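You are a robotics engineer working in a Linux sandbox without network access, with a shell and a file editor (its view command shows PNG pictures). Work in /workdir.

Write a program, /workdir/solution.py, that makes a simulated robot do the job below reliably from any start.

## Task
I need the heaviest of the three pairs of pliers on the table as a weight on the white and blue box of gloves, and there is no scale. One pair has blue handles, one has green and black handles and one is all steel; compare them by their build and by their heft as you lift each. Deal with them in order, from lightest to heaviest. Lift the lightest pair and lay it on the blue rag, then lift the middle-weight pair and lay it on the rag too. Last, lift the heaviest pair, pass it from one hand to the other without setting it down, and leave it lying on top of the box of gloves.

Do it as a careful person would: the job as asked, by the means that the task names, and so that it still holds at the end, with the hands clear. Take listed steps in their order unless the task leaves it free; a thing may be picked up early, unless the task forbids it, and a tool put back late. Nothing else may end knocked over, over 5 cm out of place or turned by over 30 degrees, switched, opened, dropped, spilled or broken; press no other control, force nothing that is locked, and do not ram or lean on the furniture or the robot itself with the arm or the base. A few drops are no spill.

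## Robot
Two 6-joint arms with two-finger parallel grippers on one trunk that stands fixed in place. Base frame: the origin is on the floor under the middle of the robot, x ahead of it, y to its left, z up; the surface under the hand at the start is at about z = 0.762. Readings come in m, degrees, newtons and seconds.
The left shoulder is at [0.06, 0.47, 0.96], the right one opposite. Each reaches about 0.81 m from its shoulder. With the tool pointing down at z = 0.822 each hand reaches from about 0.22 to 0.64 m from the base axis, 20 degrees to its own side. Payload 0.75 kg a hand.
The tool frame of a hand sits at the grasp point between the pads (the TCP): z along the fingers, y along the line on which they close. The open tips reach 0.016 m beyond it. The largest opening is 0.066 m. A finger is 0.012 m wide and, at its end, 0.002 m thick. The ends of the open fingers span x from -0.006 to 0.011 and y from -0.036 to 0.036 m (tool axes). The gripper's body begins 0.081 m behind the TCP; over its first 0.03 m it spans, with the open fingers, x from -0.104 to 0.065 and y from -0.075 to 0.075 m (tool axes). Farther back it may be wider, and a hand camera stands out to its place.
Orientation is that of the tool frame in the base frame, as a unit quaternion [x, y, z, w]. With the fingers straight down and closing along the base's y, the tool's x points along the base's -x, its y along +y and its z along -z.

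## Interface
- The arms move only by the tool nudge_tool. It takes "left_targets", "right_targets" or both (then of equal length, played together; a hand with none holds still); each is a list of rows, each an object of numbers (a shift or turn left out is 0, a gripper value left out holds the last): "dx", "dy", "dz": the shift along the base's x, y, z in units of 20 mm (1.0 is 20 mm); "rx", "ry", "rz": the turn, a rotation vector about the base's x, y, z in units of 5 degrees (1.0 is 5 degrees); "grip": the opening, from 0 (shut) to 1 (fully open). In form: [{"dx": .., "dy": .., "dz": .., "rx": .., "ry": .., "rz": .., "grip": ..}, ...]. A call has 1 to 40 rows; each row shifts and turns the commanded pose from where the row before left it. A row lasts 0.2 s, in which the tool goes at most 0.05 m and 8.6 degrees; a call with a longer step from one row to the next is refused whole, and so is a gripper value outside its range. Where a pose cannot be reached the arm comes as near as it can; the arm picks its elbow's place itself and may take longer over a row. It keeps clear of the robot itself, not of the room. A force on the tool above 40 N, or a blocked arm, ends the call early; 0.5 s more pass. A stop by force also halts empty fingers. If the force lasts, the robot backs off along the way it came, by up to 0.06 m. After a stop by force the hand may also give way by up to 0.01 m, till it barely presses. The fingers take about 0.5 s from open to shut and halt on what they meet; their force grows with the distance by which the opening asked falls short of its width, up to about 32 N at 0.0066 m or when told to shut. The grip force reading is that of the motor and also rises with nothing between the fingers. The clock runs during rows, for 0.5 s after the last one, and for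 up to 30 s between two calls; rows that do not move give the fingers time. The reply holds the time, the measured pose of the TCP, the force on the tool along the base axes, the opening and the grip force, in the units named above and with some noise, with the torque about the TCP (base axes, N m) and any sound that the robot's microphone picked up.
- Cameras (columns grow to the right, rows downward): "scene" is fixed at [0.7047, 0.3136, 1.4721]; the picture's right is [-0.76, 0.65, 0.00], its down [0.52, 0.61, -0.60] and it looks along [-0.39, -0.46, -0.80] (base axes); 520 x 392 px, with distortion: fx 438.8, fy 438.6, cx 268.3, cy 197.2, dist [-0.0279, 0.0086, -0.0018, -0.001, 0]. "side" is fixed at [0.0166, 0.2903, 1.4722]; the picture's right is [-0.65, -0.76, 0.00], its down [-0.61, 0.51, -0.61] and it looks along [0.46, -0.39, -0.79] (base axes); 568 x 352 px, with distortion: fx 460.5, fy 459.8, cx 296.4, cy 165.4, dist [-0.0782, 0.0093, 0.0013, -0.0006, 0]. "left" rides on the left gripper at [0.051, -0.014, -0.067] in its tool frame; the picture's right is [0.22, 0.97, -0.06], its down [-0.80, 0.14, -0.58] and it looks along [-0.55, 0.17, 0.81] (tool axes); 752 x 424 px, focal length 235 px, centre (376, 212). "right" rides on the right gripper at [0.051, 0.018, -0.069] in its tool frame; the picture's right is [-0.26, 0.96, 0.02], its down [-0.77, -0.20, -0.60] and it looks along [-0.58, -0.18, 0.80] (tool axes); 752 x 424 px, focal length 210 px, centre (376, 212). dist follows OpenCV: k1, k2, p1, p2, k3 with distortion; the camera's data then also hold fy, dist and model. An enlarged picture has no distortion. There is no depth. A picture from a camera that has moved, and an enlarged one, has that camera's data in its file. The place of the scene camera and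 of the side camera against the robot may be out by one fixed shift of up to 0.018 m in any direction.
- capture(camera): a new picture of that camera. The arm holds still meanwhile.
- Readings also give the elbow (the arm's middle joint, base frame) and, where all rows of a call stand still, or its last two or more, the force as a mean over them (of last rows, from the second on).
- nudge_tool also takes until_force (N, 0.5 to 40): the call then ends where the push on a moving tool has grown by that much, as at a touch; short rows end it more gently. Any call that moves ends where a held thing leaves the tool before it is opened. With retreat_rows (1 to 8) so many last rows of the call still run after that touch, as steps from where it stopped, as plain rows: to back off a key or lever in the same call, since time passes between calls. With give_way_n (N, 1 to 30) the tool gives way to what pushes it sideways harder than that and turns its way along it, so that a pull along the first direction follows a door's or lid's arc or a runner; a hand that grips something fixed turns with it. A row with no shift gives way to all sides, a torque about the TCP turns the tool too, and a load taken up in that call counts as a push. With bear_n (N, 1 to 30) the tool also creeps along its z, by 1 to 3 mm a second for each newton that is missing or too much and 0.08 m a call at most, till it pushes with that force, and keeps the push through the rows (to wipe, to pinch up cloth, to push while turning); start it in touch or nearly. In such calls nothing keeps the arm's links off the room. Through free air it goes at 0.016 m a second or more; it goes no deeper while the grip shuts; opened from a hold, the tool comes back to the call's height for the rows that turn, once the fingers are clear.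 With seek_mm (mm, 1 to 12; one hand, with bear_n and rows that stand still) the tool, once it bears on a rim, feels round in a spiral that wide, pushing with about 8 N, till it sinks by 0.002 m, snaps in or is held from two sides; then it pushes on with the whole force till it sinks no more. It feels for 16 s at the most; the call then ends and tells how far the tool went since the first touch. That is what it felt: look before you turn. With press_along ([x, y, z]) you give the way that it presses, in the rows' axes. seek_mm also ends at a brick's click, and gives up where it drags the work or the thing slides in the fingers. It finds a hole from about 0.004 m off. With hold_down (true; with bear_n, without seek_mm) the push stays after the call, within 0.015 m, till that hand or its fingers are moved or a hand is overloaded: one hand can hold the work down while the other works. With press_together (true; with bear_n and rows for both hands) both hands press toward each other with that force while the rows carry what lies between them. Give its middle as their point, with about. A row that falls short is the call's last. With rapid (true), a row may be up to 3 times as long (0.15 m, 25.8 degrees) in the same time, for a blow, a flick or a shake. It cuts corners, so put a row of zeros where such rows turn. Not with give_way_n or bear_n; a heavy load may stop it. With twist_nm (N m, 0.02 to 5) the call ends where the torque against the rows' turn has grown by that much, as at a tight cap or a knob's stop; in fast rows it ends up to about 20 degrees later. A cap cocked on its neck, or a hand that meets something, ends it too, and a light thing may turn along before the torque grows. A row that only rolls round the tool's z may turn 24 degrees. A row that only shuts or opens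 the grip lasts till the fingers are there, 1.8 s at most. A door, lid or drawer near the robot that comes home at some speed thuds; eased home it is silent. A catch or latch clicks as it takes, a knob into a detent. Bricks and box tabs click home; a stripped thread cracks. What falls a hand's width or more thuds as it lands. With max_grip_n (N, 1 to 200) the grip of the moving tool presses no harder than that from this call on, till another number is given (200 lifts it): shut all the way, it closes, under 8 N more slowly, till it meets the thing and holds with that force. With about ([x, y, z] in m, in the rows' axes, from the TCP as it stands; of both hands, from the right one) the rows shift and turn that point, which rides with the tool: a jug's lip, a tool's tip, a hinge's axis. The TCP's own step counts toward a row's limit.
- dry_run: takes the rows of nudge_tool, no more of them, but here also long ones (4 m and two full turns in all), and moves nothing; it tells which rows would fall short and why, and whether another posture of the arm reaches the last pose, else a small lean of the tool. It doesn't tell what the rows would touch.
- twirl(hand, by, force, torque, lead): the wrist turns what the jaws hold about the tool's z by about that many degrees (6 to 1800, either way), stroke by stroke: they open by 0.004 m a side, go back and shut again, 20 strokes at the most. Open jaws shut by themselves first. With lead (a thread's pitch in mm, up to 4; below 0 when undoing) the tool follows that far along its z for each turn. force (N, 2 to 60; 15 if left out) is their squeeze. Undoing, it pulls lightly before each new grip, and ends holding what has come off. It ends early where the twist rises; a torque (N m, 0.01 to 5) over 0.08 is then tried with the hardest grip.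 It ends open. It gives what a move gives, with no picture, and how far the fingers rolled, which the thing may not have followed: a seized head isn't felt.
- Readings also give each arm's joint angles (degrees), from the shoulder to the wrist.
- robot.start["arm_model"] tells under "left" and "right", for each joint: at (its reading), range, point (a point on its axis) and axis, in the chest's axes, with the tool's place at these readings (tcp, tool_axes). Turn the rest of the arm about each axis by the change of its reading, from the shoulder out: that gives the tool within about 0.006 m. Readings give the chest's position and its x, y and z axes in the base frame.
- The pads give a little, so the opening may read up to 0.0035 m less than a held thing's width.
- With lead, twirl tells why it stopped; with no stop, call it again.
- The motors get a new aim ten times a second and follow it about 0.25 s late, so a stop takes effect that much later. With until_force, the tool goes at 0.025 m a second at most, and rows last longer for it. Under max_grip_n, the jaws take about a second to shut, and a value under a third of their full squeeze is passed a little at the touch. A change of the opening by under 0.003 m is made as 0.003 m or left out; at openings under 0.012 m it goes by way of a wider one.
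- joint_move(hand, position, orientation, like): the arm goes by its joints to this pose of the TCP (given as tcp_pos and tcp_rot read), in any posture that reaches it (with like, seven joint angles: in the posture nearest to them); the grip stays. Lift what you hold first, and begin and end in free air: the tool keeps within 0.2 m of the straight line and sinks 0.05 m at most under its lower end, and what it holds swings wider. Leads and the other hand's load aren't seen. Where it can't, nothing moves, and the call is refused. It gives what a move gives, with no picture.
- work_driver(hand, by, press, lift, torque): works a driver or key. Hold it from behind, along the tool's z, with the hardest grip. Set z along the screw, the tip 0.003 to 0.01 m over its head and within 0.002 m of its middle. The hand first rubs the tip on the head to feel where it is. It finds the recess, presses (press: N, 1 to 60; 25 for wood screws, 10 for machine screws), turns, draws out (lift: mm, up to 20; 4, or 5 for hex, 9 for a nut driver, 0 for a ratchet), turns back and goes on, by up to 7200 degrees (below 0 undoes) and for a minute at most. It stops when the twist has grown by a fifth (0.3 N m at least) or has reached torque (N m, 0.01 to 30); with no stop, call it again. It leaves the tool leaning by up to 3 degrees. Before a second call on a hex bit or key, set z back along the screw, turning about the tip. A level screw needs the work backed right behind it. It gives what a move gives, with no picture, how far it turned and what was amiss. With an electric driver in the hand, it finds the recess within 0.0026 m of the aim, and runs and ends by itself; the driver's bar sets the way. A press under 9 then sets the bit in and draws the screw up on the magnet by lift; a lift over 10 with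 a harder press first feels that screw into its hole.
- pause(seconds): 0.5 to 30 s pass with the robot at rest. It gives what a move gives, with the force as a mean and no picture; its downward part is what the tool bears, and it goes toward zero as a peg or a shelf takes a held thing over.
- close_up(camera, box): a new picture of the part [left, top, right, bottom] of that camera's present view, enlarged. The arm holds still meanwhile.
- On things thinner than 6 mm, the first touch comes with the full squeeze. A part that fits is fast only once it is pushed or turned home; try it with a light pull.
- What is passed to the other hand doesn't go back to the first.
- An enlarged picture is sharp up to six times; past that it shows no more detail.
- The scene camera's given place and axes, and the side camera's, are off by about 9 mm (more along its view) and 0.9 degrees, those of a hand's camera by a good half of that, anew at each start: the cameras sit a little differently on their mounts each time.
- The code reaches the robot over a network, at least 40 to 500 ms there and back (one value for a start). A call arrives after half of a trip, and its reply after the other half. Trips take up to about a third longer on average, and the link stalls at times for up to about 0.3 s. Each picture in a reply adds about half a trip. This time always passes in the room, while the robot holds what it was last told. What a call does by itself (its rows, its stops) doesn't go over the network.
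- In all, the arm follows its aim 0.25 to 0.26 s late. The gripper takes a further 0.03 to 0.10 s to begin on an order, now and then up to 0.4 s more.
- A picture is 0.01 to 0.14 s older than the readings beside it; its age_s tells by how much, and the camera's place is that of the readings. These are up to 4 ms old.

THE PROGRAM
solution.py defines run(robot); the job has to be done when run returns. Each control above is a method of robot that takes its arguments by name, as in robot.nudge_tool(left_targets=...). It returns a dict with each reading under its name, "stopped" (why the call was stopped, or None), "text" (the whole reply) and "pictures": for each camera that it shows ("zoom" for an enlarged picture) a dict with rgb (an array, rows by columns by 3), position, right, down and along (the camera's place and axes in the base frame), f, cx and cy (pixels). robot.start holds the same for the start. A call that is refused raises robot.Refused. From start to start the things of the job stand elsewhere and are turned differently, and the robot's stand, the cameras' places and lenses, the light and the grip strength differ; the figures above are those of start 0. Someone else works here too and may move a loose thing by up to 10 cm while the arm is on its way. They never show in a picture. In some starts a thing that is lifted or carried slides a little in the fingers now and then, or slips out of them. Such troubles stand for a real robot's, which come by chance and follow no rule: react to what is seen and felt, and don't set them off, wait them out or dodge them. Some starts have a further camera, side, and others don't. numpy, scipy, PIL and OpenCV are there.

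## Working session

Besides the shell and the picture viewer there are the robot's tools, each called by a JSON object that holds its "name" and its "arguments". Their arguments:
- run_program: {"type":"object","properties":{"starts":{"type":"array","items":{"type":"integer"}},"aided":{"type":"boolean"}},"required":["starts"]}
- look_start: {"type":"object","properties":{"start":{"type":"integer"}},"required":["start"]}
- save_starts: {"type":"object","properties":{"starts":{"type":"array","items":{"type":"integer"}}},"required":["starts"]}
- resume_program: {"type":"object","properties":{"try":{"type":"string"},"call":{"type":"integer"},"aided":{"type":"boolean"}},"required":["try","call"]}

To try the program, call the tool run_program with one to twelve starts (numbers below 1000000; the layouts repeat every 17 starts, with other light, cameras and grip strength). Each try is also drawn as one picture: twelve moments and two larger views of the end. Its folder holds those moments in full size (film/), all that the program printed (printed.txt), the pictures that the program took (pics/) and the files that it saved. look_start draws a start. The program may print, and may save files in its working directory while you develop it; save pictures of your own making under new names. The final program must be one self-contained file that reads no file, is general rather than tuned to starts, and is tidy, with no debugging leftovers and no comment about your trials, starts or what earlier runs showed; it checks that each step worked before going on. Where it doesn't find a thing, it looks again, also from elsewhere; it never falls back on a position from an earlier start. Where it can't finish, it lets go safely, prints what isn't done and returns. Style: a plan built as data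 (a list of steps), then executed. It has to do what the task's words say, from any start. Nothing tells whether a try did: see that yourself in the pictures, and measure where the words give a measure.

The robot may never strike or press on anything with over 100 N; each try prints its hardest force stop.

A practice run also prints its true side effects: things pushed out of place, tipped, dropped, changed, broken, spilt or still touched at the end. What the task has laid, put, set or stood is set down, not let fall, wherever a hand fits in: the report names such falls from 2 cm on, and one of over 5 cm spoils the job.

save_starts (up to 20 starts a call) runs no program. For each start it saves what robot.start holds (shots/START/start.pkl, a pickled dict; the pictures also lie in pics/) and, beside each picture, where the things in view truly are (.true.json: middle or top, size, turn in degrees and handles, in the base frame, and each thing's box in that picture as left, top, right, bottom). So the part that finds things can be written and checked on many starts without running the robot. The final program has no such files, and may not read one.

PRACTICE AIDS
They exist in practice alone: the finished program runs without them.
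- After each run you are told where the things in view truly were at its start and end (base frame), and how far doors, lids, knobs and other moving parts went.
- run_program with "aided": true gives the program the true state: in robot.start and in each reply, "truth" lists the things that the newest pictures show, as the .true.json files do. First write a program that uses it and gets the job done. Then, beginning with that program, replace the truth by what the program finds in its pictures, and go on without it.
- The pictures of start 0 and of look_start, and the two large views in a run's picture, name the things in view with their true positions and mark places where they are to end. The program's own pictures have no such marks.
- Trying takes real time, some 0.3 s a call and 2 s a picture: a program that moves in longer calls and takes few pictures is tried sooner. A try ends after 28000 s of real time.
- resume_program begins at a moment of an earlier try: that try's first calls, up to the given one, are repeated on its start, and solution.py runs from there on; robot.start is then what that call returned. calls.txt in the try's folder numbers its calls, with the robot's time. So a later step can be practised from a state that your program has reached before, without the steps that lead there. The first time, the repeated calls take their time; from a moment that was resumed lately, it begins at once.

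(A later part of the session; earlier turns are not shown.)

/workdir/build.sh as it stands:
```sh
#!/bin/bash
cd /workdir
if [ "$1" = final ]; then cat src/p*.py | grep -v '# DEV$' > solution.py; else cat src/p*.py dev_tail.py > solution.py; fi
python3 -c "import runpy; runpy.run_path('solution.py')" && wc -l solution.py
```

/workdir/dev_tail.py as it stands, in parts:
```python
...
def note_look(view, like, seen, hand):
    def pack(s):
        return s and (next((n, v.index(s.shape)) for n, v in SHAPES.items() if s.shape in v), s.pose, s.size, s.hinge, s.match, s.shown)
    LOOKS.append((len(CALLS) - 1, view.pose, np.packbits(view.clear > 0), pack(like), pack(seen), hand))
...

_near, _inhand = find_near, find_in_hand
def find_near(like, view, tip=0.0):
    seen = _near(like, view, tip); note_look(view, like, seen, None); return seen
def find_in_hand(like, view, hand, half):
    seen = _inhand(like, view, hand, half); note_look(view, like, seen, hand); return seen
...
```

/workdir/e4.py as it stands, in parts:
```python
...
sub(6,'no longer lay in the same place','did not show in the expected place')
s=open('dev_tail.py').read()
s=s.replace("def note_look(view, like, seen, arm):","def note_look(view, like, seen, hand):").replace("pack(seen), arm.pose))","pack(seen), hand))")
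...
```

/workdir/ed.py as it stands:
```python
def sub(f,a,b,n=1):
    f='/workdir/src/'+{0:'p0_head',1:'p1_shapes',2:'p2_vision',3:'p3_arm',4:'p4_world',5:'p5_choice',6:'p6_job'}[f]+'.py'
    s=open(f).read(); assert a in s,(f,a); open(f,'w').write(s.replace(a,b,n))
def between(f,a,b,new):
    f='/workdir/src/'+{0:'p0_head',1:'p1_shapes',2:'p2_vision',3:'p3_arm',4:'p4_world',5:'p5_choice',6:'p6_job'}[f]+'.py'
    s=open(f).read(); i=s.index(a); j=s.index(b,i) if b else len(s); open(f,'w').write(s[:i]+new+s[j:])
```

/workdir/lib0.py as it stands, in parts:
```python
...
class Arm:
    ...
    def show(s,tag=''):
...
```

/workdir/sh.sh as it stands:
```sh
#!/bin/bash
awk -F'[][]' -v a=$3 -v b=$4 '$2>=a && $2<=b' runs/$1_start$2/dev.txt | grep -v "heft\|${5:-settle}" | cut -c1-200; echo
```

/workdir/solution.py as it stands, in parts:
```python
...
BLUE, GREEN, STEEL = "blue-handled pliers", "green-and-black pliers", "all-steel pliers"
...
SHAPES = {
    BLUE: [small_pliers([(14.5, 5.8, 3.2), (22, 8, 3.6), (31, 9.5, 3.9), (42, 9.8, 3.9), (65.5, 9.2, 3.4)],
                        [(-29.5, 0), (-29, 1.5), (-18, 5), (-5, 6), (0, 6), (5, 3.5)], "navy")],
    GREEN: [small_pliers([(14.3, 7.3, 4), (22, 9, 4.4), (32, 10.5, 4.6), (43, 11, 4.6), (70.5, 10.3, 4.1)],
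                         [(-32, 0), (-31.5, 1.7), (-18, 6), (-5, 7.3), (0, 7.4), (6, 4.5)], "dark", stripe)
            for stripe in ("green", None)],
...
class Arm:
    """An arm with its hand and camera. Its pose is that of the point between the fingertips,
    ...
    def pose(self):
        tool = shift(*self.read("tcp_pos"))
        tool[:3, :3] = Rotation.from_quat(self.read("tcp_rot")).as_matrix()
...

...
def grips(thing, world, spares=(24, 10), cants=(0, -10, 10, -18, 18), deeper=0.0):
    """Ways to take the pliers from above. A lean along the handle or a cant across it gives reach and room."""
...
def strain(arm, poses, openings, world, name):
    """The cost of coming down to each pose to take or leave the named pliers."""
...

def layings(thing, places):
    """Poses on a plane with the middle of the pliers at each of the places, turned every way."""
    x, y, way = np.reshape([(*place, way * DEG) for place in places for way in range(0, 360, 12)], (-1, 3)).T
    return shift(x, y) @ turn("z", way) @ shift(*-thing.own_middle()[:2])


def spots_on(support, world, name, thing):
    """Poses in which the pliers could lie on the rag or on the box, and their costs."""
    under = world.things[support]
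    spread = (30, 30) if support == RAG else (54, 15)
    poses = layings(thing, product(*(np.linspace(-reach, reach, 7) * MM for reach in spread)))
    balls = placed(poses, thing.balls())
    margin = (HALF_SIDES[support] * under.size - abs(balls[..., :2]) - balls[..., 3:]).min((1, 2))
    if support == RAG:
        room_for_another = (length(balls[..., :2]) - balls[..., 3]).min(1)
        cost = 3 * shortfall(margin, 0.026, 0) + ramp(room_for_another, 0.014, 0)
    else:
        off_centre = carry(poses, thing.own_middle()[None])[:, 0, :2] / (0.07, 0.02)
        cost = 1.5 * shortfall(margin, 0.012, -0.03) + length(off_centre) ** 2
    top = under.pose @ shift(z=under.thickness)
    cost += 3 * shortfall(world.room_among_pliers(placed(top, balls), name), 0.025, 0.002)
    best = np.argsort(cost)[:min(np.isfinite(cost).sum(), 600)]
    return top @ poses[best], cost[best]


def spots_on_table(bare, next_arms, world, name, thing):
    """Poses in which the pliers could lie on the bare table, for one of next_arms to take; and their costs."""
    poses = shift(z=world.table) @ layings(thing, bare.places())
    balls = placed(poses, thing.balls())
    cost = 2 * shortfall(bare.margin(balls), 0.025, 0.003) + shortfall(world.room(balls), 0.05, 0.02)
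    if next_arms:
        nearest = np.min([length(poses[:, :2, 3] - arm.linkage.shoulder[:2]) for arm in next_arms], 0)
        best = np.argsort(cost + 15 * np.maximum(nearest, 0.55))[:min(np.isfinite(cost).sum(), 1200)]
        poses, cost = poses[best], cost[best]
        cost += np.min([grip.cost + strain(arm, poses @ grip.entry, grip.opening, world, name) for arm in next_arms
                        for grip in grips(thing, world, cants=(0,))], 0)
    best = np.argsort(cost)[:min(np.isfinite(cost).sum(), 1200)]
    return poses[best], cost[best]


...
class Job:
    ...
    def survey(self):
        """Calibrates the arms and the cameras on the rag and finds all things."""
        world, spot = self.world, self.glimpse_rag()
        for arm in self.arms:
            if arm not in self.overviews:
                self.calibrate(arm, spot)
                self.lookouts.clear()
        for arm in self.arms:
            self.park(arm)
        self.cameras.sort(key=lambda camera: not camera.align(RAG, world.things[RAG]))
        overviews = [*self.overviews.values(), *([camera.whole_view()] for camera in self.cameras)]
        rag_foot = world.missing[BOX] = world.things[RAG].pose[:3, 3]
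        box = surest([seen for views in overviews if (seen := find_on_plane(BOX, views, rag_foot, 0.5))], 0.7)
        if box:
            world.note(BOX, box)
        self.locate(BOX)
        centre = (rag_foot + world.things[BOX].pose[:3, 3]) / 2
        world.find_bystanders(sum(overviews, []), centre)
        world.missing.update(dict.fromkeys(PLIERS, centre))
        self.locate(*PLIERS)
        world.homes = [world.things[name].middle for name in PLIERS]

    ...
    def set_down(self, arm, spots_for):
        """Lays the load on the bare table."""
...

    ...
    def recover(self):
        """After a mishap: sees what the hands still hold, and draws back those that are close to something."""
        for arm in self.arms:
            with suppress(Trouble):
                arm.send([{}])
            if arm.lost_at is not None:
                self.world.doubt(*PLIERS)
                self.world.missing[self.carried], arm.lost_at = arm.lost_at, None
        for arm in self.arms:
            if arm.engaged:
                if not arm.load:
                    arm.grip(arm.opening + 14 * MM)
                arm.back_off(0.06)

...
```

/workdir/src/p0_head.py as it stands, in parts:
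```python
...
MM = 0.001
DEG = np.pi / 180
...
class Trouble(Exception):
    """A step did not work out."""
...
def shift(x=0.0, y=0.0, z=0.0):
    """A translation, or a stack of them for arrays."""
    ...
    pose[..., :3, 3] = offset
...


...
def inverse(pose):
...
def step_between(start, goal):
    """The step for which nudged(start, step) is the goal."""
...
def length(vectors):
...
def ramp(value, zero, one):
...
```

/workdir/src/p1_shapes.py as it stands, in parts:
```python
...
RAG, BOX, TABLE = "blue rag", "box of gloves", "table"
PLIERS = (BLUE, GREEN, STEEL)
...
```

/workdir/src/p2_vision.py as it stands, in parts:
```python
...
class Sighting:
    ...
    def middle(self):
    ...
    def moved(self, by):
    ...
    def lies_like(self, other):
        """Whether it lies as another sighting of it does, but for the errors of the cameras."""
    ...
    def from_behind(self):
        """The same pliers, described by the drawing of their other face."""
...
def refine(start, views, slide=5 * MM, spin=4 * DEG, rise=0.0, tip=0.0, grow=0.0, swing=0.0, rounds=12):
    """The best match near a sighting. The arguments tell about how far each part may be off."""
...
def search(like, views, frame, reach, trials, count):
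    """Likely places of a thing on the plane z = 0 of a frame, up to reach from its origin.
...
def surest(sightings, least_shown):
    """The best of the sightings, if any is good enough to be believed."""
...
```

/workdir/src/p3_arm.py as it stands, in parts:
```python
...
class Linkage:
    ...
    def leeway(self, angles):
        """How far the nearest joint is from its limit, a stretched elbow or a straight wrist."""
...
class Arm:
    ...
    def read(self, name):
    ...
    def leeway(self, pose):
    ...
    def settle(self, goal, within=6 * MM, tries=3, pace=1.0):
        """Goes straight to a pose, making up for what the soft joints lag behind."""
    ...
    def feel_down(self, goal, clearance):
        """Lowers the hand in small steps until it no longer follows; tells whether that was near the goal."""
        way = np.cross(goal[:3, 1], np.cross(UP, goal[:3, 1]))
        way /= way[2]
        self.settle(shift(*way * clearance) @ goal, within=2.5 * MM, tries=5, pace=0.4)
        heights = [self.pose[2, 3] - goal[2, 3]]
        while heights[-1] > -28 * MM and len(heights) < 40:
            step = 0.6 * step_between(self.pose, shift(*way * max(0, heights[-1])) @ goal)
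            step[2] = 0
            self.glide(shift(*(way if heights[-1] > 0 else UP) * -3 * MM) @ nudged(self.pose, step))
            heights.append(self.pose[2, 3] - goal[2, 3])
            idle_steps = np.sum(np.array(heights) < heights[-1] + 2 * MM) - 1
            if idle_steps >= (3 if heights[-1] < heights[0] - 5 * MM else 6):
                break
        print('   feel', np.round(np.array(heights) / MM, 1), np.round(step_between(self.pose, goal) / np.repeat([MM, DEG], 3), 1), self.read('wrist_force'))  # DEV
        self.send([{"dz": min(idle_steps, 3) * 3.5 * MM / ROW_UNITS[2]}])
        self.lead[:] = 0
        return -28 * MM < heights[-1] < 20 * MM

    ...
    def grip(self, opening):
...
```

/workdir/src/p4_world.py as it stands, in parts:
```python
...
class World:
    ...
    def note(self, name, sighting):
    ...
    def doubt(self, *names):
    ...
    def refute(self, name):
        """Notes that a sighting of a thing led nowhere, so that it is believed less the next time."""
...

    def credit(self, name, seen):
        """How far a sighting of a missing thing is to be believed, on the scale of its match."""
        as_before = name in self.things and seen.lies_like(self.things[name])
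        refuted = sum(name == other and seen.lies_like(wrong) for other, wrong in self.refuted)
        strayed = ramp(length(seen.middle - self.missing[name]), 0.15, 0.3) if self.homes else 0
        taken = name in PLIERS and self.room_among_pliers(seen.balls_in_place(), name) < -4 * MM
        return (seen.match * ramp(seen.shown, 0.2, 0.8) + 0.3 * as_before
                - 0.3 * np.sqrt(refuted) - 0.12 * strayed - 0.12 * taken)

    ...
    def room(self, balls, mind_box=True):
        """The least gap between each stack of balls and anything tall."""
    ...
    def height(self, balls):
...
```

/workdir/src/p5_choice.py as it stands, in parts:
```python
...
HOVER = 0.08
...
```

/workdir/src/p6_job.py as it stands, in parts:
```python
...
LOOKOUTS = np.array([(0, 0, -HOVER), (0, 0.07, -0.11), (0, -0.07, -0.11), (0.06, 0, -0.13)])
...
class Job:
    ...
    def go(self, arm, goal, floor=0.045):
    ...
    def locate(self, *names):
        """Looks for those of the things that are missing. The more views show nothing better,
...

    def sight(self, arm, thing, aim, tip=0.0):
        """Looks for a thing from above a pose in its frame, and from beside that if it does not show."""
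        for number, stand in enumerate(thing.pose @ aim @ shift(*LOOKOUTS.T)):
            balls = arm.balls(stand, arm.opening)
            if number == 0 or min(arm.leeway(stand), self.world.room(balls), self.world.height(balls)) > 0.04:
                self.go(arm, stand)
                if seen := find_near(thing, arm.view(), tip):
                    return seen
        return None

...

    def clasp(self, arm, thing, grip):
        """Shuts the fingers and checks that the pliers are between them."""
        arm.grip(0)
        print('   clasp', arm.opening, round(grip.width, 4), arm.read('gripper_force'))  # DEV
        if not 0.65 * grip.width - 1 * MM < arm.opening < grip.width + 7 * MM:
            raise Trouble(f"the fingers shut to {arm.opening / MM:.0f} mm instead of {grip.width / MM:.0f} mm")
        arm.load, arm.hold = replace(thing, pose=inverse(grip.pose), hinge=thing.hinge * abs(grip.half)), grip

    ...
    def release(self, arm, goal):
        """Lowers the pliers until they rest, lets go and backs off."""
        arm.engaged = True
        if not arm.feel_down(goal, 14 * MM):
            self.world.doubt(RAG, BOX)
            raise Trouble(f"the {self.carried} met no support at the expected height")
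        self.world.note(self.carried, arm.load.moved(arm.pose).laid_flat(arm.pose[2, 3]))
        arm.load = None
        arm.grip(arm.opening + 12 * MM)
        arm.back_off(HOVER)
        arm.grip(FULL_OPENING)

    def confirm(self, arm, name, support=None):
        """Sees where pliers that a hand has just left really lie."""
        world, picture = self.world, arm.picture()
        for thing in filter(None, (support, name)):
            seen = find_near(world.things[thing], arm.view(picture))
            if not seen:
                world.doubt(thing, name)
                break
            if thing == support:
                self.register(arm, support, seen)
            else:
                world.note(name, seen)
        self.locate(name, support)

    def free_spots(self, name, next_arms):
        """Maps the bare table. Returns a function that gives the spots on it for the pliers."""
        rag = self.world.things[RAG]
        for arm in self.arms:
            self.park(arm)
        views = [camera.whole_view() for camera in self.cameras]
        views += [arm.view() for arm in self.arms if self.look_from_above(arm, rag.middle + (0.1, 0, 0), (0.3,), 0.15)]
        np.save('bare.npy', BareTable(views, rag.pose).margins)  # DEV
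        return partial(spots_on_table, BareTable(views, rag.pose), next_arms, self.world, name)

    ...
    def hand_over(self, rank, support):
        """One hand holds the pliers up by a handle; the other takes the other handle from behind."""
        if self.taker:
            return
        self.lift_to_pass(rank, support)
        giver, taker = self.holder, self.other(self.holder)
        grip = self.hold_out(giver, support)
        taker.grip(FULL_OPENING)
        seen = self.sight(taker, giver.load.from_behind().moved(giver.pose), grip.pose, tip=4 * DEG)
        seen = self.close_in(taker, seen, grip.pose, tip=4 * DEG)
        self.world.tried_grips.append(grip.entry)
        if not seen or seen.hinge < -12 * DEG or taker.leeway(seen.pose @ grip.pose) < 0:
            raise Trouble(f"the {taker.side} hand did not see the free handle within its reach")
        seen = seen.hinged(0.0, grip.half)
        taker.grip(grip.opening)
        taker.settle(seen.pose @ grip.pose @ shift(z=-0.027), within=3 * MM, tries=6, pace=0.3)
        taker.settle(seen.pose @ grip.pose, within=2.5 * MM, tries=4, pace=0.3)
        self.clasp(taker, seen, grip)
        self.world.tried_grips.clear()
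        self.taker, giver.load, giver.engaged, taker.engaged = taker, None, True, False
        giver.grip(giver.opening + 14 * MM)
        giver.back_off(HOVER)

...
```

```bash
cd /workdir && python3 - <<'E'
from ed import *
sub(2,'''def find_near(like, view, tip=0.0):
    """A thing within a few centimetres of where it is expected, seen from close by; or None."""
''','''def find_support(like, view):
    """The rag or the box, seen from close by; or None. Too little of it shows to tell its height,
    and that part may fit as well when slid along an edge, so the expected place is preferred."""
    def merit(seen):
        return seen.match * seen.shown ** 0.25 - 0.12 * ramp(length(seen.middle - like.middle), 0, 0.04)

    trials = [(way, 0.0) for way in np.arange(-30, 31, 5) * DEG]
    guesses = [guess for z in (-10 * MM, 0, 10 * MM)
               for guess in search(like, [view], like.pose @ shift(z=z), 0.12, trials, 2)]
    best = max((refine(guess, [view], slide=6 * MM, rise=2.5 * MM, rounds=16) for guess in (like, *guesses)), key=merit)
    return surest([best.moved(shift(z=like.middle[2] - best.middle[2]))], 0.12)


def find_near(like, view, tip=0.0):
    """Pliers within a few centimetres of where they are expected, seen from close by; or None."""
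''')
sub(3,'''        """Lowers the hand in small steps until it no longer follows; tells whether that was near the goal."""''',
'''        """Lowers the hand in small steps until it no longer follows. Tells whether that was near the goal;
        if so, the touch corrects the hand's reading of its height."""''')
sub(3,'''        return -28 * MM < heights[-1] < 20 * MM''','''        touched = -28 * MM < heights[-1] < 22 * MM
        self.error[2] -= touched * (heights[-1] + 1 * MM)
        return touched''')
sub(4,'''    def credit(self, name, seen):''','''    def times_refuted(self, name, seen):
        return sum(name == other and seen.lies_like(wrong) for other, wrong in self.refuted)

    def credit(self, name, seen):''')
sub(4,'''        refuted = sum(name == other and seen.lies_like(wrong) for other, wrong in self.refuted)
        strayed''','''        strayed''')
sub(4,'0.3 * np.sqrt(refuted)','0.3 * np.sqrt(self.times_refuted(name, seen))')
between(6,'    def sight(self','    def clasp(','''    def sight(self, arm, thing, aim, find):
        """Looks for a thing from above a pose in its frame, and from beside that if it does not show."""
        for number, stand in enumerate(thing.pose @ aim @ shift(*LOOKOUTS.T)):
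            balls = arm.balls(stand, arm.opening)
            if number == 0 or min(arm.leeway(stand), self.world.room(balls), self.world.height(balls)) > 0.04:
                self.go(arm, stand)
                if seen := find(thing, arm.view()):
                    return seen
        return None

    def close_in(self, arm, thing, aim, find):
        """Brings a hand to just short of a pose in a thing's frame, by sight. Returns the thing as last seen."""
        for _ in range(3):
            if not thing or arm.leeway(thing.pose @ aim) < 0:
                break
            goal = thing.pose @ aim @ shift(z=-0.032)
            if length(step_between(arm.pose, goal)[:3]) < 0.012:
                break
            if length((inverse(goal) @ arm.pose)[:2, 3]) > 0.03:
                self.go(arm, thing.pose @ aim @ shift(z=-HOVER))
            arm.engaged = True
            arm.settle(goal, within=4 * MM, pace=0.6)
            view = arm.view()
            seen = find(thing, view)
            if seen or not arm.load or refine(thing, [view], rounds=0).shown > 0.35:
                thing = seen
        return thing

    def register(self, arm, name, seen):
        """Takes in what a hand has seen of a thing, if anything, and tells whether it lay as expected.
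        A small shift is put down to the arm's readings; a larger one is believed only if it is beyond doubt."""
        world, known = self.world, self.world.things[name]
        unmoved = bool(seen) and seen.lies_like(known)
        if unmoved:
            arm.error[:3] += known.middle - seen.middle
            world.note(name, seen.moved(shift(*known.middle - seen.middle)))
        elif seen and (min(seen.match, seen.shown) > 0.85 or world.times_refuted(name, known)):
            world.note(name, seen.moved(shift(z=known.middle[2] - seen.middle[2])))
        else:
            world.refute(name)
        if name == RAG and not unmoved:
            world.doubt(*PLIERS)
        print('   error', arm.side, arm.error[:3] / MM)  # DEV
        return unmoved

    def approach(self, arm, name, aim):
        """Closes in on a thing that lies on the table. Returns the aim in the base frame."""
        world, find = self.world, find_near if name in PLIERS else find_support
        seen = self.sight(arm, world.things[name], aim, find)
        if seen and seen.lies_like(world.things[name]):
            seen = self.close_in(arm, seen, aim, find)
        if not self.register(arm, name, seen):
            raise Trouble(f"the {name} did not show in the expected place")
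        goal = world.things[name].pose @ aim
        if arm.leeway(goal) < 0:
            raise Trouble(f"the {name} lay just beyond the reach of the {arm.side} hand")
        return goal

''')
between(6,'    def confirm(self','    def free_spots(','''    def confirm(self, arm, name, support=None):
        """Sees where pliers that a hand has just left really lie."""
        world, picture = self.world, arm.picture()
        world.doubt(name)
        if not support or self.register(arm, support, find_support(world.things[support], arm.view(picture))):
            if seen := find_near(world.things[name], arm.view(picture)):
                world.note(name, seen)
        self.locate(name, support)

''')
sub(6,'''        seen = self.sight(taker, giver.load.from_behind().moved(giver.pose), grip.pose, tip=4 * DEG)
        seen = self.close_in(taker, seen, grip.pose, tip=4 * DEG)
''','''        find = partial(find_near, tip=4 * DEG)
        seen = self.sight(taker, giver.load.from_behind().moved(giver.pose), grip.pose, find)
        seen = self.close_in(taker, seen, grip.pose, find)
''')
sub(6,'arm.feel_down(goal, 14 * MM)','arm.feel_down(goal, 16 * MM)')
s=open('dev_tail.py').read()
s=s.replace("_near, _inhand = find_near, find_in_hand\n","_near, _inhand, _support = find_near, find_in_hand, find_support\ndef find_support(like, view):\n    seen = _support(like, view); note_look(view, like, seen, None); return seen\n")
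open('dev_tail.py','w').write(s)
E
./sh.sh 014 72 70 112 'cands\|settle' | cut -c1-170; ./sh.sh 014 70 333 372 'cands' | cut -c1-170 | tail -5;  python3 tr.py runs/014_start70 355 371 | cut -c1-220
```

```text
[72] Heft of the blue-handled pliers: about -0.5 N, which fits their build.
[72] Done: lift the lightest pliers.
[72]    MISLEAD blue rag [ 0.0375 -0.0509  0.    ]
[73]    look ('blue-handled pliers', 0) (array([ 1.1,  0.8,  0.9,  0.3, -1.4, -2.7]), 'hinge 0 m 1.12 sh 0.72')
[76]    look ('blue-handled pliers', 0) (array([ 3.3,  1.2,  0.2,  1.2, -2.3, -4.1]), 'hinge 0 m 1.15 sh 0.72')
[78]    look ('blue rag', 0) (array([-25.4,   3.5,  -0.2,   0. ,   0. ,   1.1]), 'hinge 0 m 0.73 sh 0.32')
[78]    note blue rag [0.3764 0.1265 0.7738] -3 size 0.973 hinge 0 m 0.73 sh 0.32
[78]    error left [-2.0098  5.4971  8.4831]
[78] While trying to lay the lightest pliers on the rag: the blue rag did not show in the expected place.
[81]    look ('blue-handled pliers', 0) (array([ 3.4,  1.2,  0.2,  1. , -2.7, -4.1]), 'hinge 0 m 1.15 sh 0.72')
[84]    look ('blue-handled pliers', 0) (array([ 6. ,  0.2, -0.6,  2.6, -3.2,  0.7]), 'hinge 0 m 1.12 sh 0.71')
[86]    look ('blue rag', 0) (array([-29.8,  49.6,   8.6,   0. ,   0. ,   9.3]), 'hinge 0 m 1.07 sh 0.33')
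[86]    note blue rag [0.3496 0.1778 0.7738] 6 size 0.973 hinge 0 m 1.07 sh 0.33
[86]    error left [-2.0098  5.4971 -0.1344]
[86] While trying to lay the lightest pliers on the rag: the blue rag did not show in the expected place.
[89]    look ('blue-handled pliers', 0) (array([ 6. ,  0.2, -0.6,  2.1, -3. ,  0.7]), 'hinge 0 m 1.14 sh 0.71')
[91]    look ('blue-handled pliers', 0) (array([ 6. ,  0.2, -0.6,  2.8, -3.2,  0.7]), 'hinge 0 m 1.08 sh 0.71')
[93]    look ('blue rag', 0) (array([16.6,  4.2,  0.9,  0. ,  0. ,  0.1]), 'hinge 0 m 1.08 sh 0.38')
[96]    look ('blue rag', 0) (array([ 8.6, -2. , -5.9,  0. ,  0. , -4.6]), 'hinge 0 m 1.15 sh 0.37')
[98]    look ('blue rag', 0) (array([ 1.5, -0.1, -0.7,  0. ,  0. , -0.7]), 'hinge 0 m 1.13 sh 0.36')
[98]    note blue rag [0.3758 0.1825 0.7738] 1 size 0.973 hinge 0 m 1.13 sh 0.36
[98]    error left [-2.0098  5.4971  5.6736]
[98] While trying to lay the lightest pliers on the rag: the blue rag did not show in the expected place.
[102]    look ('blue-handled pliers', 0) (array([ 6.1,  0.2, -0.4,  1.6, -2.6,  0.8]), 'hinge 0 m 1.14 sh 0.71')
[105]    look ('blue-handled pliers', 0) (array([ 6.1,  0.1, -0.1,  1.5, -2. ,  0.9]), 'hinge 0 m 1.15 sh 0.71')
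[107]    look ('blue rag', 0) (array([-2.3, -6.1,  4.6,  0. ,  0. ,  6.3]), 'hinge 0 m 1.25 sh 0.28')
[111]    look ('blue rag', 0) (array([-0. ,  1.5, -1.7,  0. ,  0. , -0. ]), 'hinge 0 m 1.25 sh 0.25')
[111]    note blue rag [0.3758 0.1825 0.7738] 7 size 0.973 hinge 0 m 1.25 sh 0.25
[111]    error left [ 0.4539 10.0777  2.7329]

[357]    look ('all-steel pliers', 1) (array([ 27.1, -10.6,   8.8,  22.5,  32.6,   1. ]), 'hinge -17 m 0.95 sh 0.32')
[371]    settle right 0 [-0.4 -0.4  0.8 -0.2 -0.2  0.1]
[371] Not done: lay the heaviest pliers on the box of gloves; take the hands clear and check the result.
[371] real s 867 cpu 84

355 r 1  t 529.6 [0.3118, -0.1338, 0.8195] F [11.7, -3.1, 6.8] [-0.3, 5.6, 9.6] w 0.0281 0.0168  
356 capture [([0.317, -0.111, 0.811], -67.0, 160, None), ([0.368, -0.111, 0.829], None, None, -0.0)]
357 r 16  t 537.5 [0.264, -0.0766, 0.8301] F [11.5, -2.8, 5.6] [10.3, 12.2, -5.9] w 0.0281 0.0137  
358 r 17  t 541.5 [0.2641, -0.0438, 0.8507] F [11.2, -3.9, 6.3] [11.0, 12.7, -8.3] w 0.0281 0.0137  
359 r 16  t 545.3 [0.3009, -0.0549, 0.8536] F [12.4, -2.5, 5.3] [10.2, 10.4, -12.2] w 0.0281 0.0137  
360 r 16  t 549.1 [0.3345, -0.1164, 0.8275] F [11.6, -2.0, 6.4] [10.7, 9.2, -11.4] w 0.0281 0.0137  
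361 r 12  t 552.1 [0.333, -0.1751, 0.7931] F [10.2, -2.7, 5.5] [3.3, 4.9, 6.8] w 0.0281 0.0136  
362 r 1  t 552.9 [0.3346, -0.1752, 0.7896] F [11.2, -2.1, 5.2] [-10.9, -12.1, 23.1] w 0.0281 0.0136  
363 r 1  t 554.2 [0.3357, -0.1741, 0.7896] F [-1.6, -0.8, 0.7] [3.0, 1.5, 1.9] w 0.0281 0.0134 stopped in row 1 (right hand): the force on the tool passed its limit at 41 N (the readings are from after the stop); the com
364 r 16  t 558.7 [0.3361, -0.1441, 0.9472] F [-1.1, -1.9, 0.7] [1.0, 3.5, -11.1] w 0.0281 0.0134  
365 r 16  t 562.5 [0.2813, -0.1705, 1.0661] F [-0.7, -2.1, 0.8] [1.6, 4.7, -10.3] w 0.0281 0.0134  
366 r 16  t 566.3 [0.218, -0.2388, 1.1003] F [-1.9, -1.1, 0.4] [-0.2, 3.5, -12.1] w 0.0281 0.0134  
367 r 16  t 570.1 [0.2376, -0.355, 1.1051] F [-1.1, -0.8, 0.1] [-7.8, 2.2, -13.5] w 0.0281 0.0134  
368 r 16  t 574.1 [0.1904, -0.4884, 1.1405] F [-0.6, -0.7, 0.1] [-5.1, -0.6, -14.3] w 0.0281 0.0136  
369 r 16  t 577.9 [0.2835, -0.4795, 1.0651] F [-0.3, -0.9, -0.7] [0.9, -1.4, 4.8] w 0.0281 0.0136  
370 r 8  t 580.1 [0.3265, -0.4516, 1.0143] F [-0.8, -1.3, 0.1] [0.7, -1.7, 4.7] w 0.0281 0.0136  
```

```bash
cd /workdir && python3 - <<'E'
from ed import *
between(5,'    if next_arms:\n','    best = np.argsort(cost)[:min(np.isfinite(cost).sum(), 1200)]','''    nearest = np.min([length(poses[:, :2, 3] - arm.linkage.shoulder[:2]) for arm in next_arms], 0)
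    best = cheapest(cost + 15 * np.maximum(nearest, 0.55), 1200)
    poses, cost = poses[best], cost[best]
    cost += np.min([grip.cost + strain(arm, poses @ grip.entry, grip.opening, world, name)
                    for arm in next_arms for grip in grips(thing, world, cants=(0,))], 0, initial=np.inf)
''')
sub(5,'    best = np.argsort(cost)[:min(np.isfinite(cost).sum(), 1200)]\n    return poses[best], cost[best]','    return poses[cost < np.inf], cost[cost < np.inf]')
sub(5,'best = np.argsort(cost)[:min(np.isfinite(cost).sum(), 600)]','best = cheapest(cost, 600)')
sub(5,'def layings(thing, places):','''def cheapest(costs, count):
    """The indices of the lowest costs, without prohibitive ones."""
    return np.argsort(costs)[:min(np.isfinite(costs).sum(), count)]


def layings(thing, places):''')
between(6,'''        with suppress(Trouble):
            self.recover()
        with suppress(Trouble):
            if arm''','        for arm in self.arms:\n            with suppress(Trouble):\n                self.park','''        for _ in range(3):
            with suppress(Trouble):
                self.recover()
                if arm := self.holder:
                    self.set_down(arm, self.free_spots(self.carried, [arm]))
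''')
E
cat > dev_drop.py <<'E'


_follow, _drops = Arm.follow, []
def _follow2(arm, path, pace=1.0):
    if arm.load and len(path) > 8:
        name = next(n for n in PLIERS if arm.load.shape in SHAPES[n])
        rng = np.random.default_rng(int(abs(path[-1][0, 3]) * 1e7))
        key = (name, arm.side) if name == STEEL else 'small'
        if key not in _drops and sum(k != 'small' for k in _drops) < 1 and rng.random() < {BLUE: 0.3, GREEN: 0.7, STEEL: 0.45 if arm.side == 'left' else 1}[name]:
            _drops.append(key); k = int(len(path) * rng.uniform(0.45, 1))
            _follow(arm, path[:k], pace)
            print('   DROP', name, arm.side, arm.pose[:3, 3])
            arm.robot.nudge_tool(**{arm.side + '_targets': [{'grip': (arm.opening + 0.007) / 0.066}, {}, {}, {}]})
            arm.robot.nudge_tool(**{arm.side + '_targets': [{'grip': 0}]})
            path = path[k:]
    _follow(arm, path, pace)
Arm.follow = _follow2
E
./build.sh && cat dev_drop.py >> solution.py && python3 -c "import runpy; runpy.run_path('solution.py')"
```

```text
2039 solution.py
```

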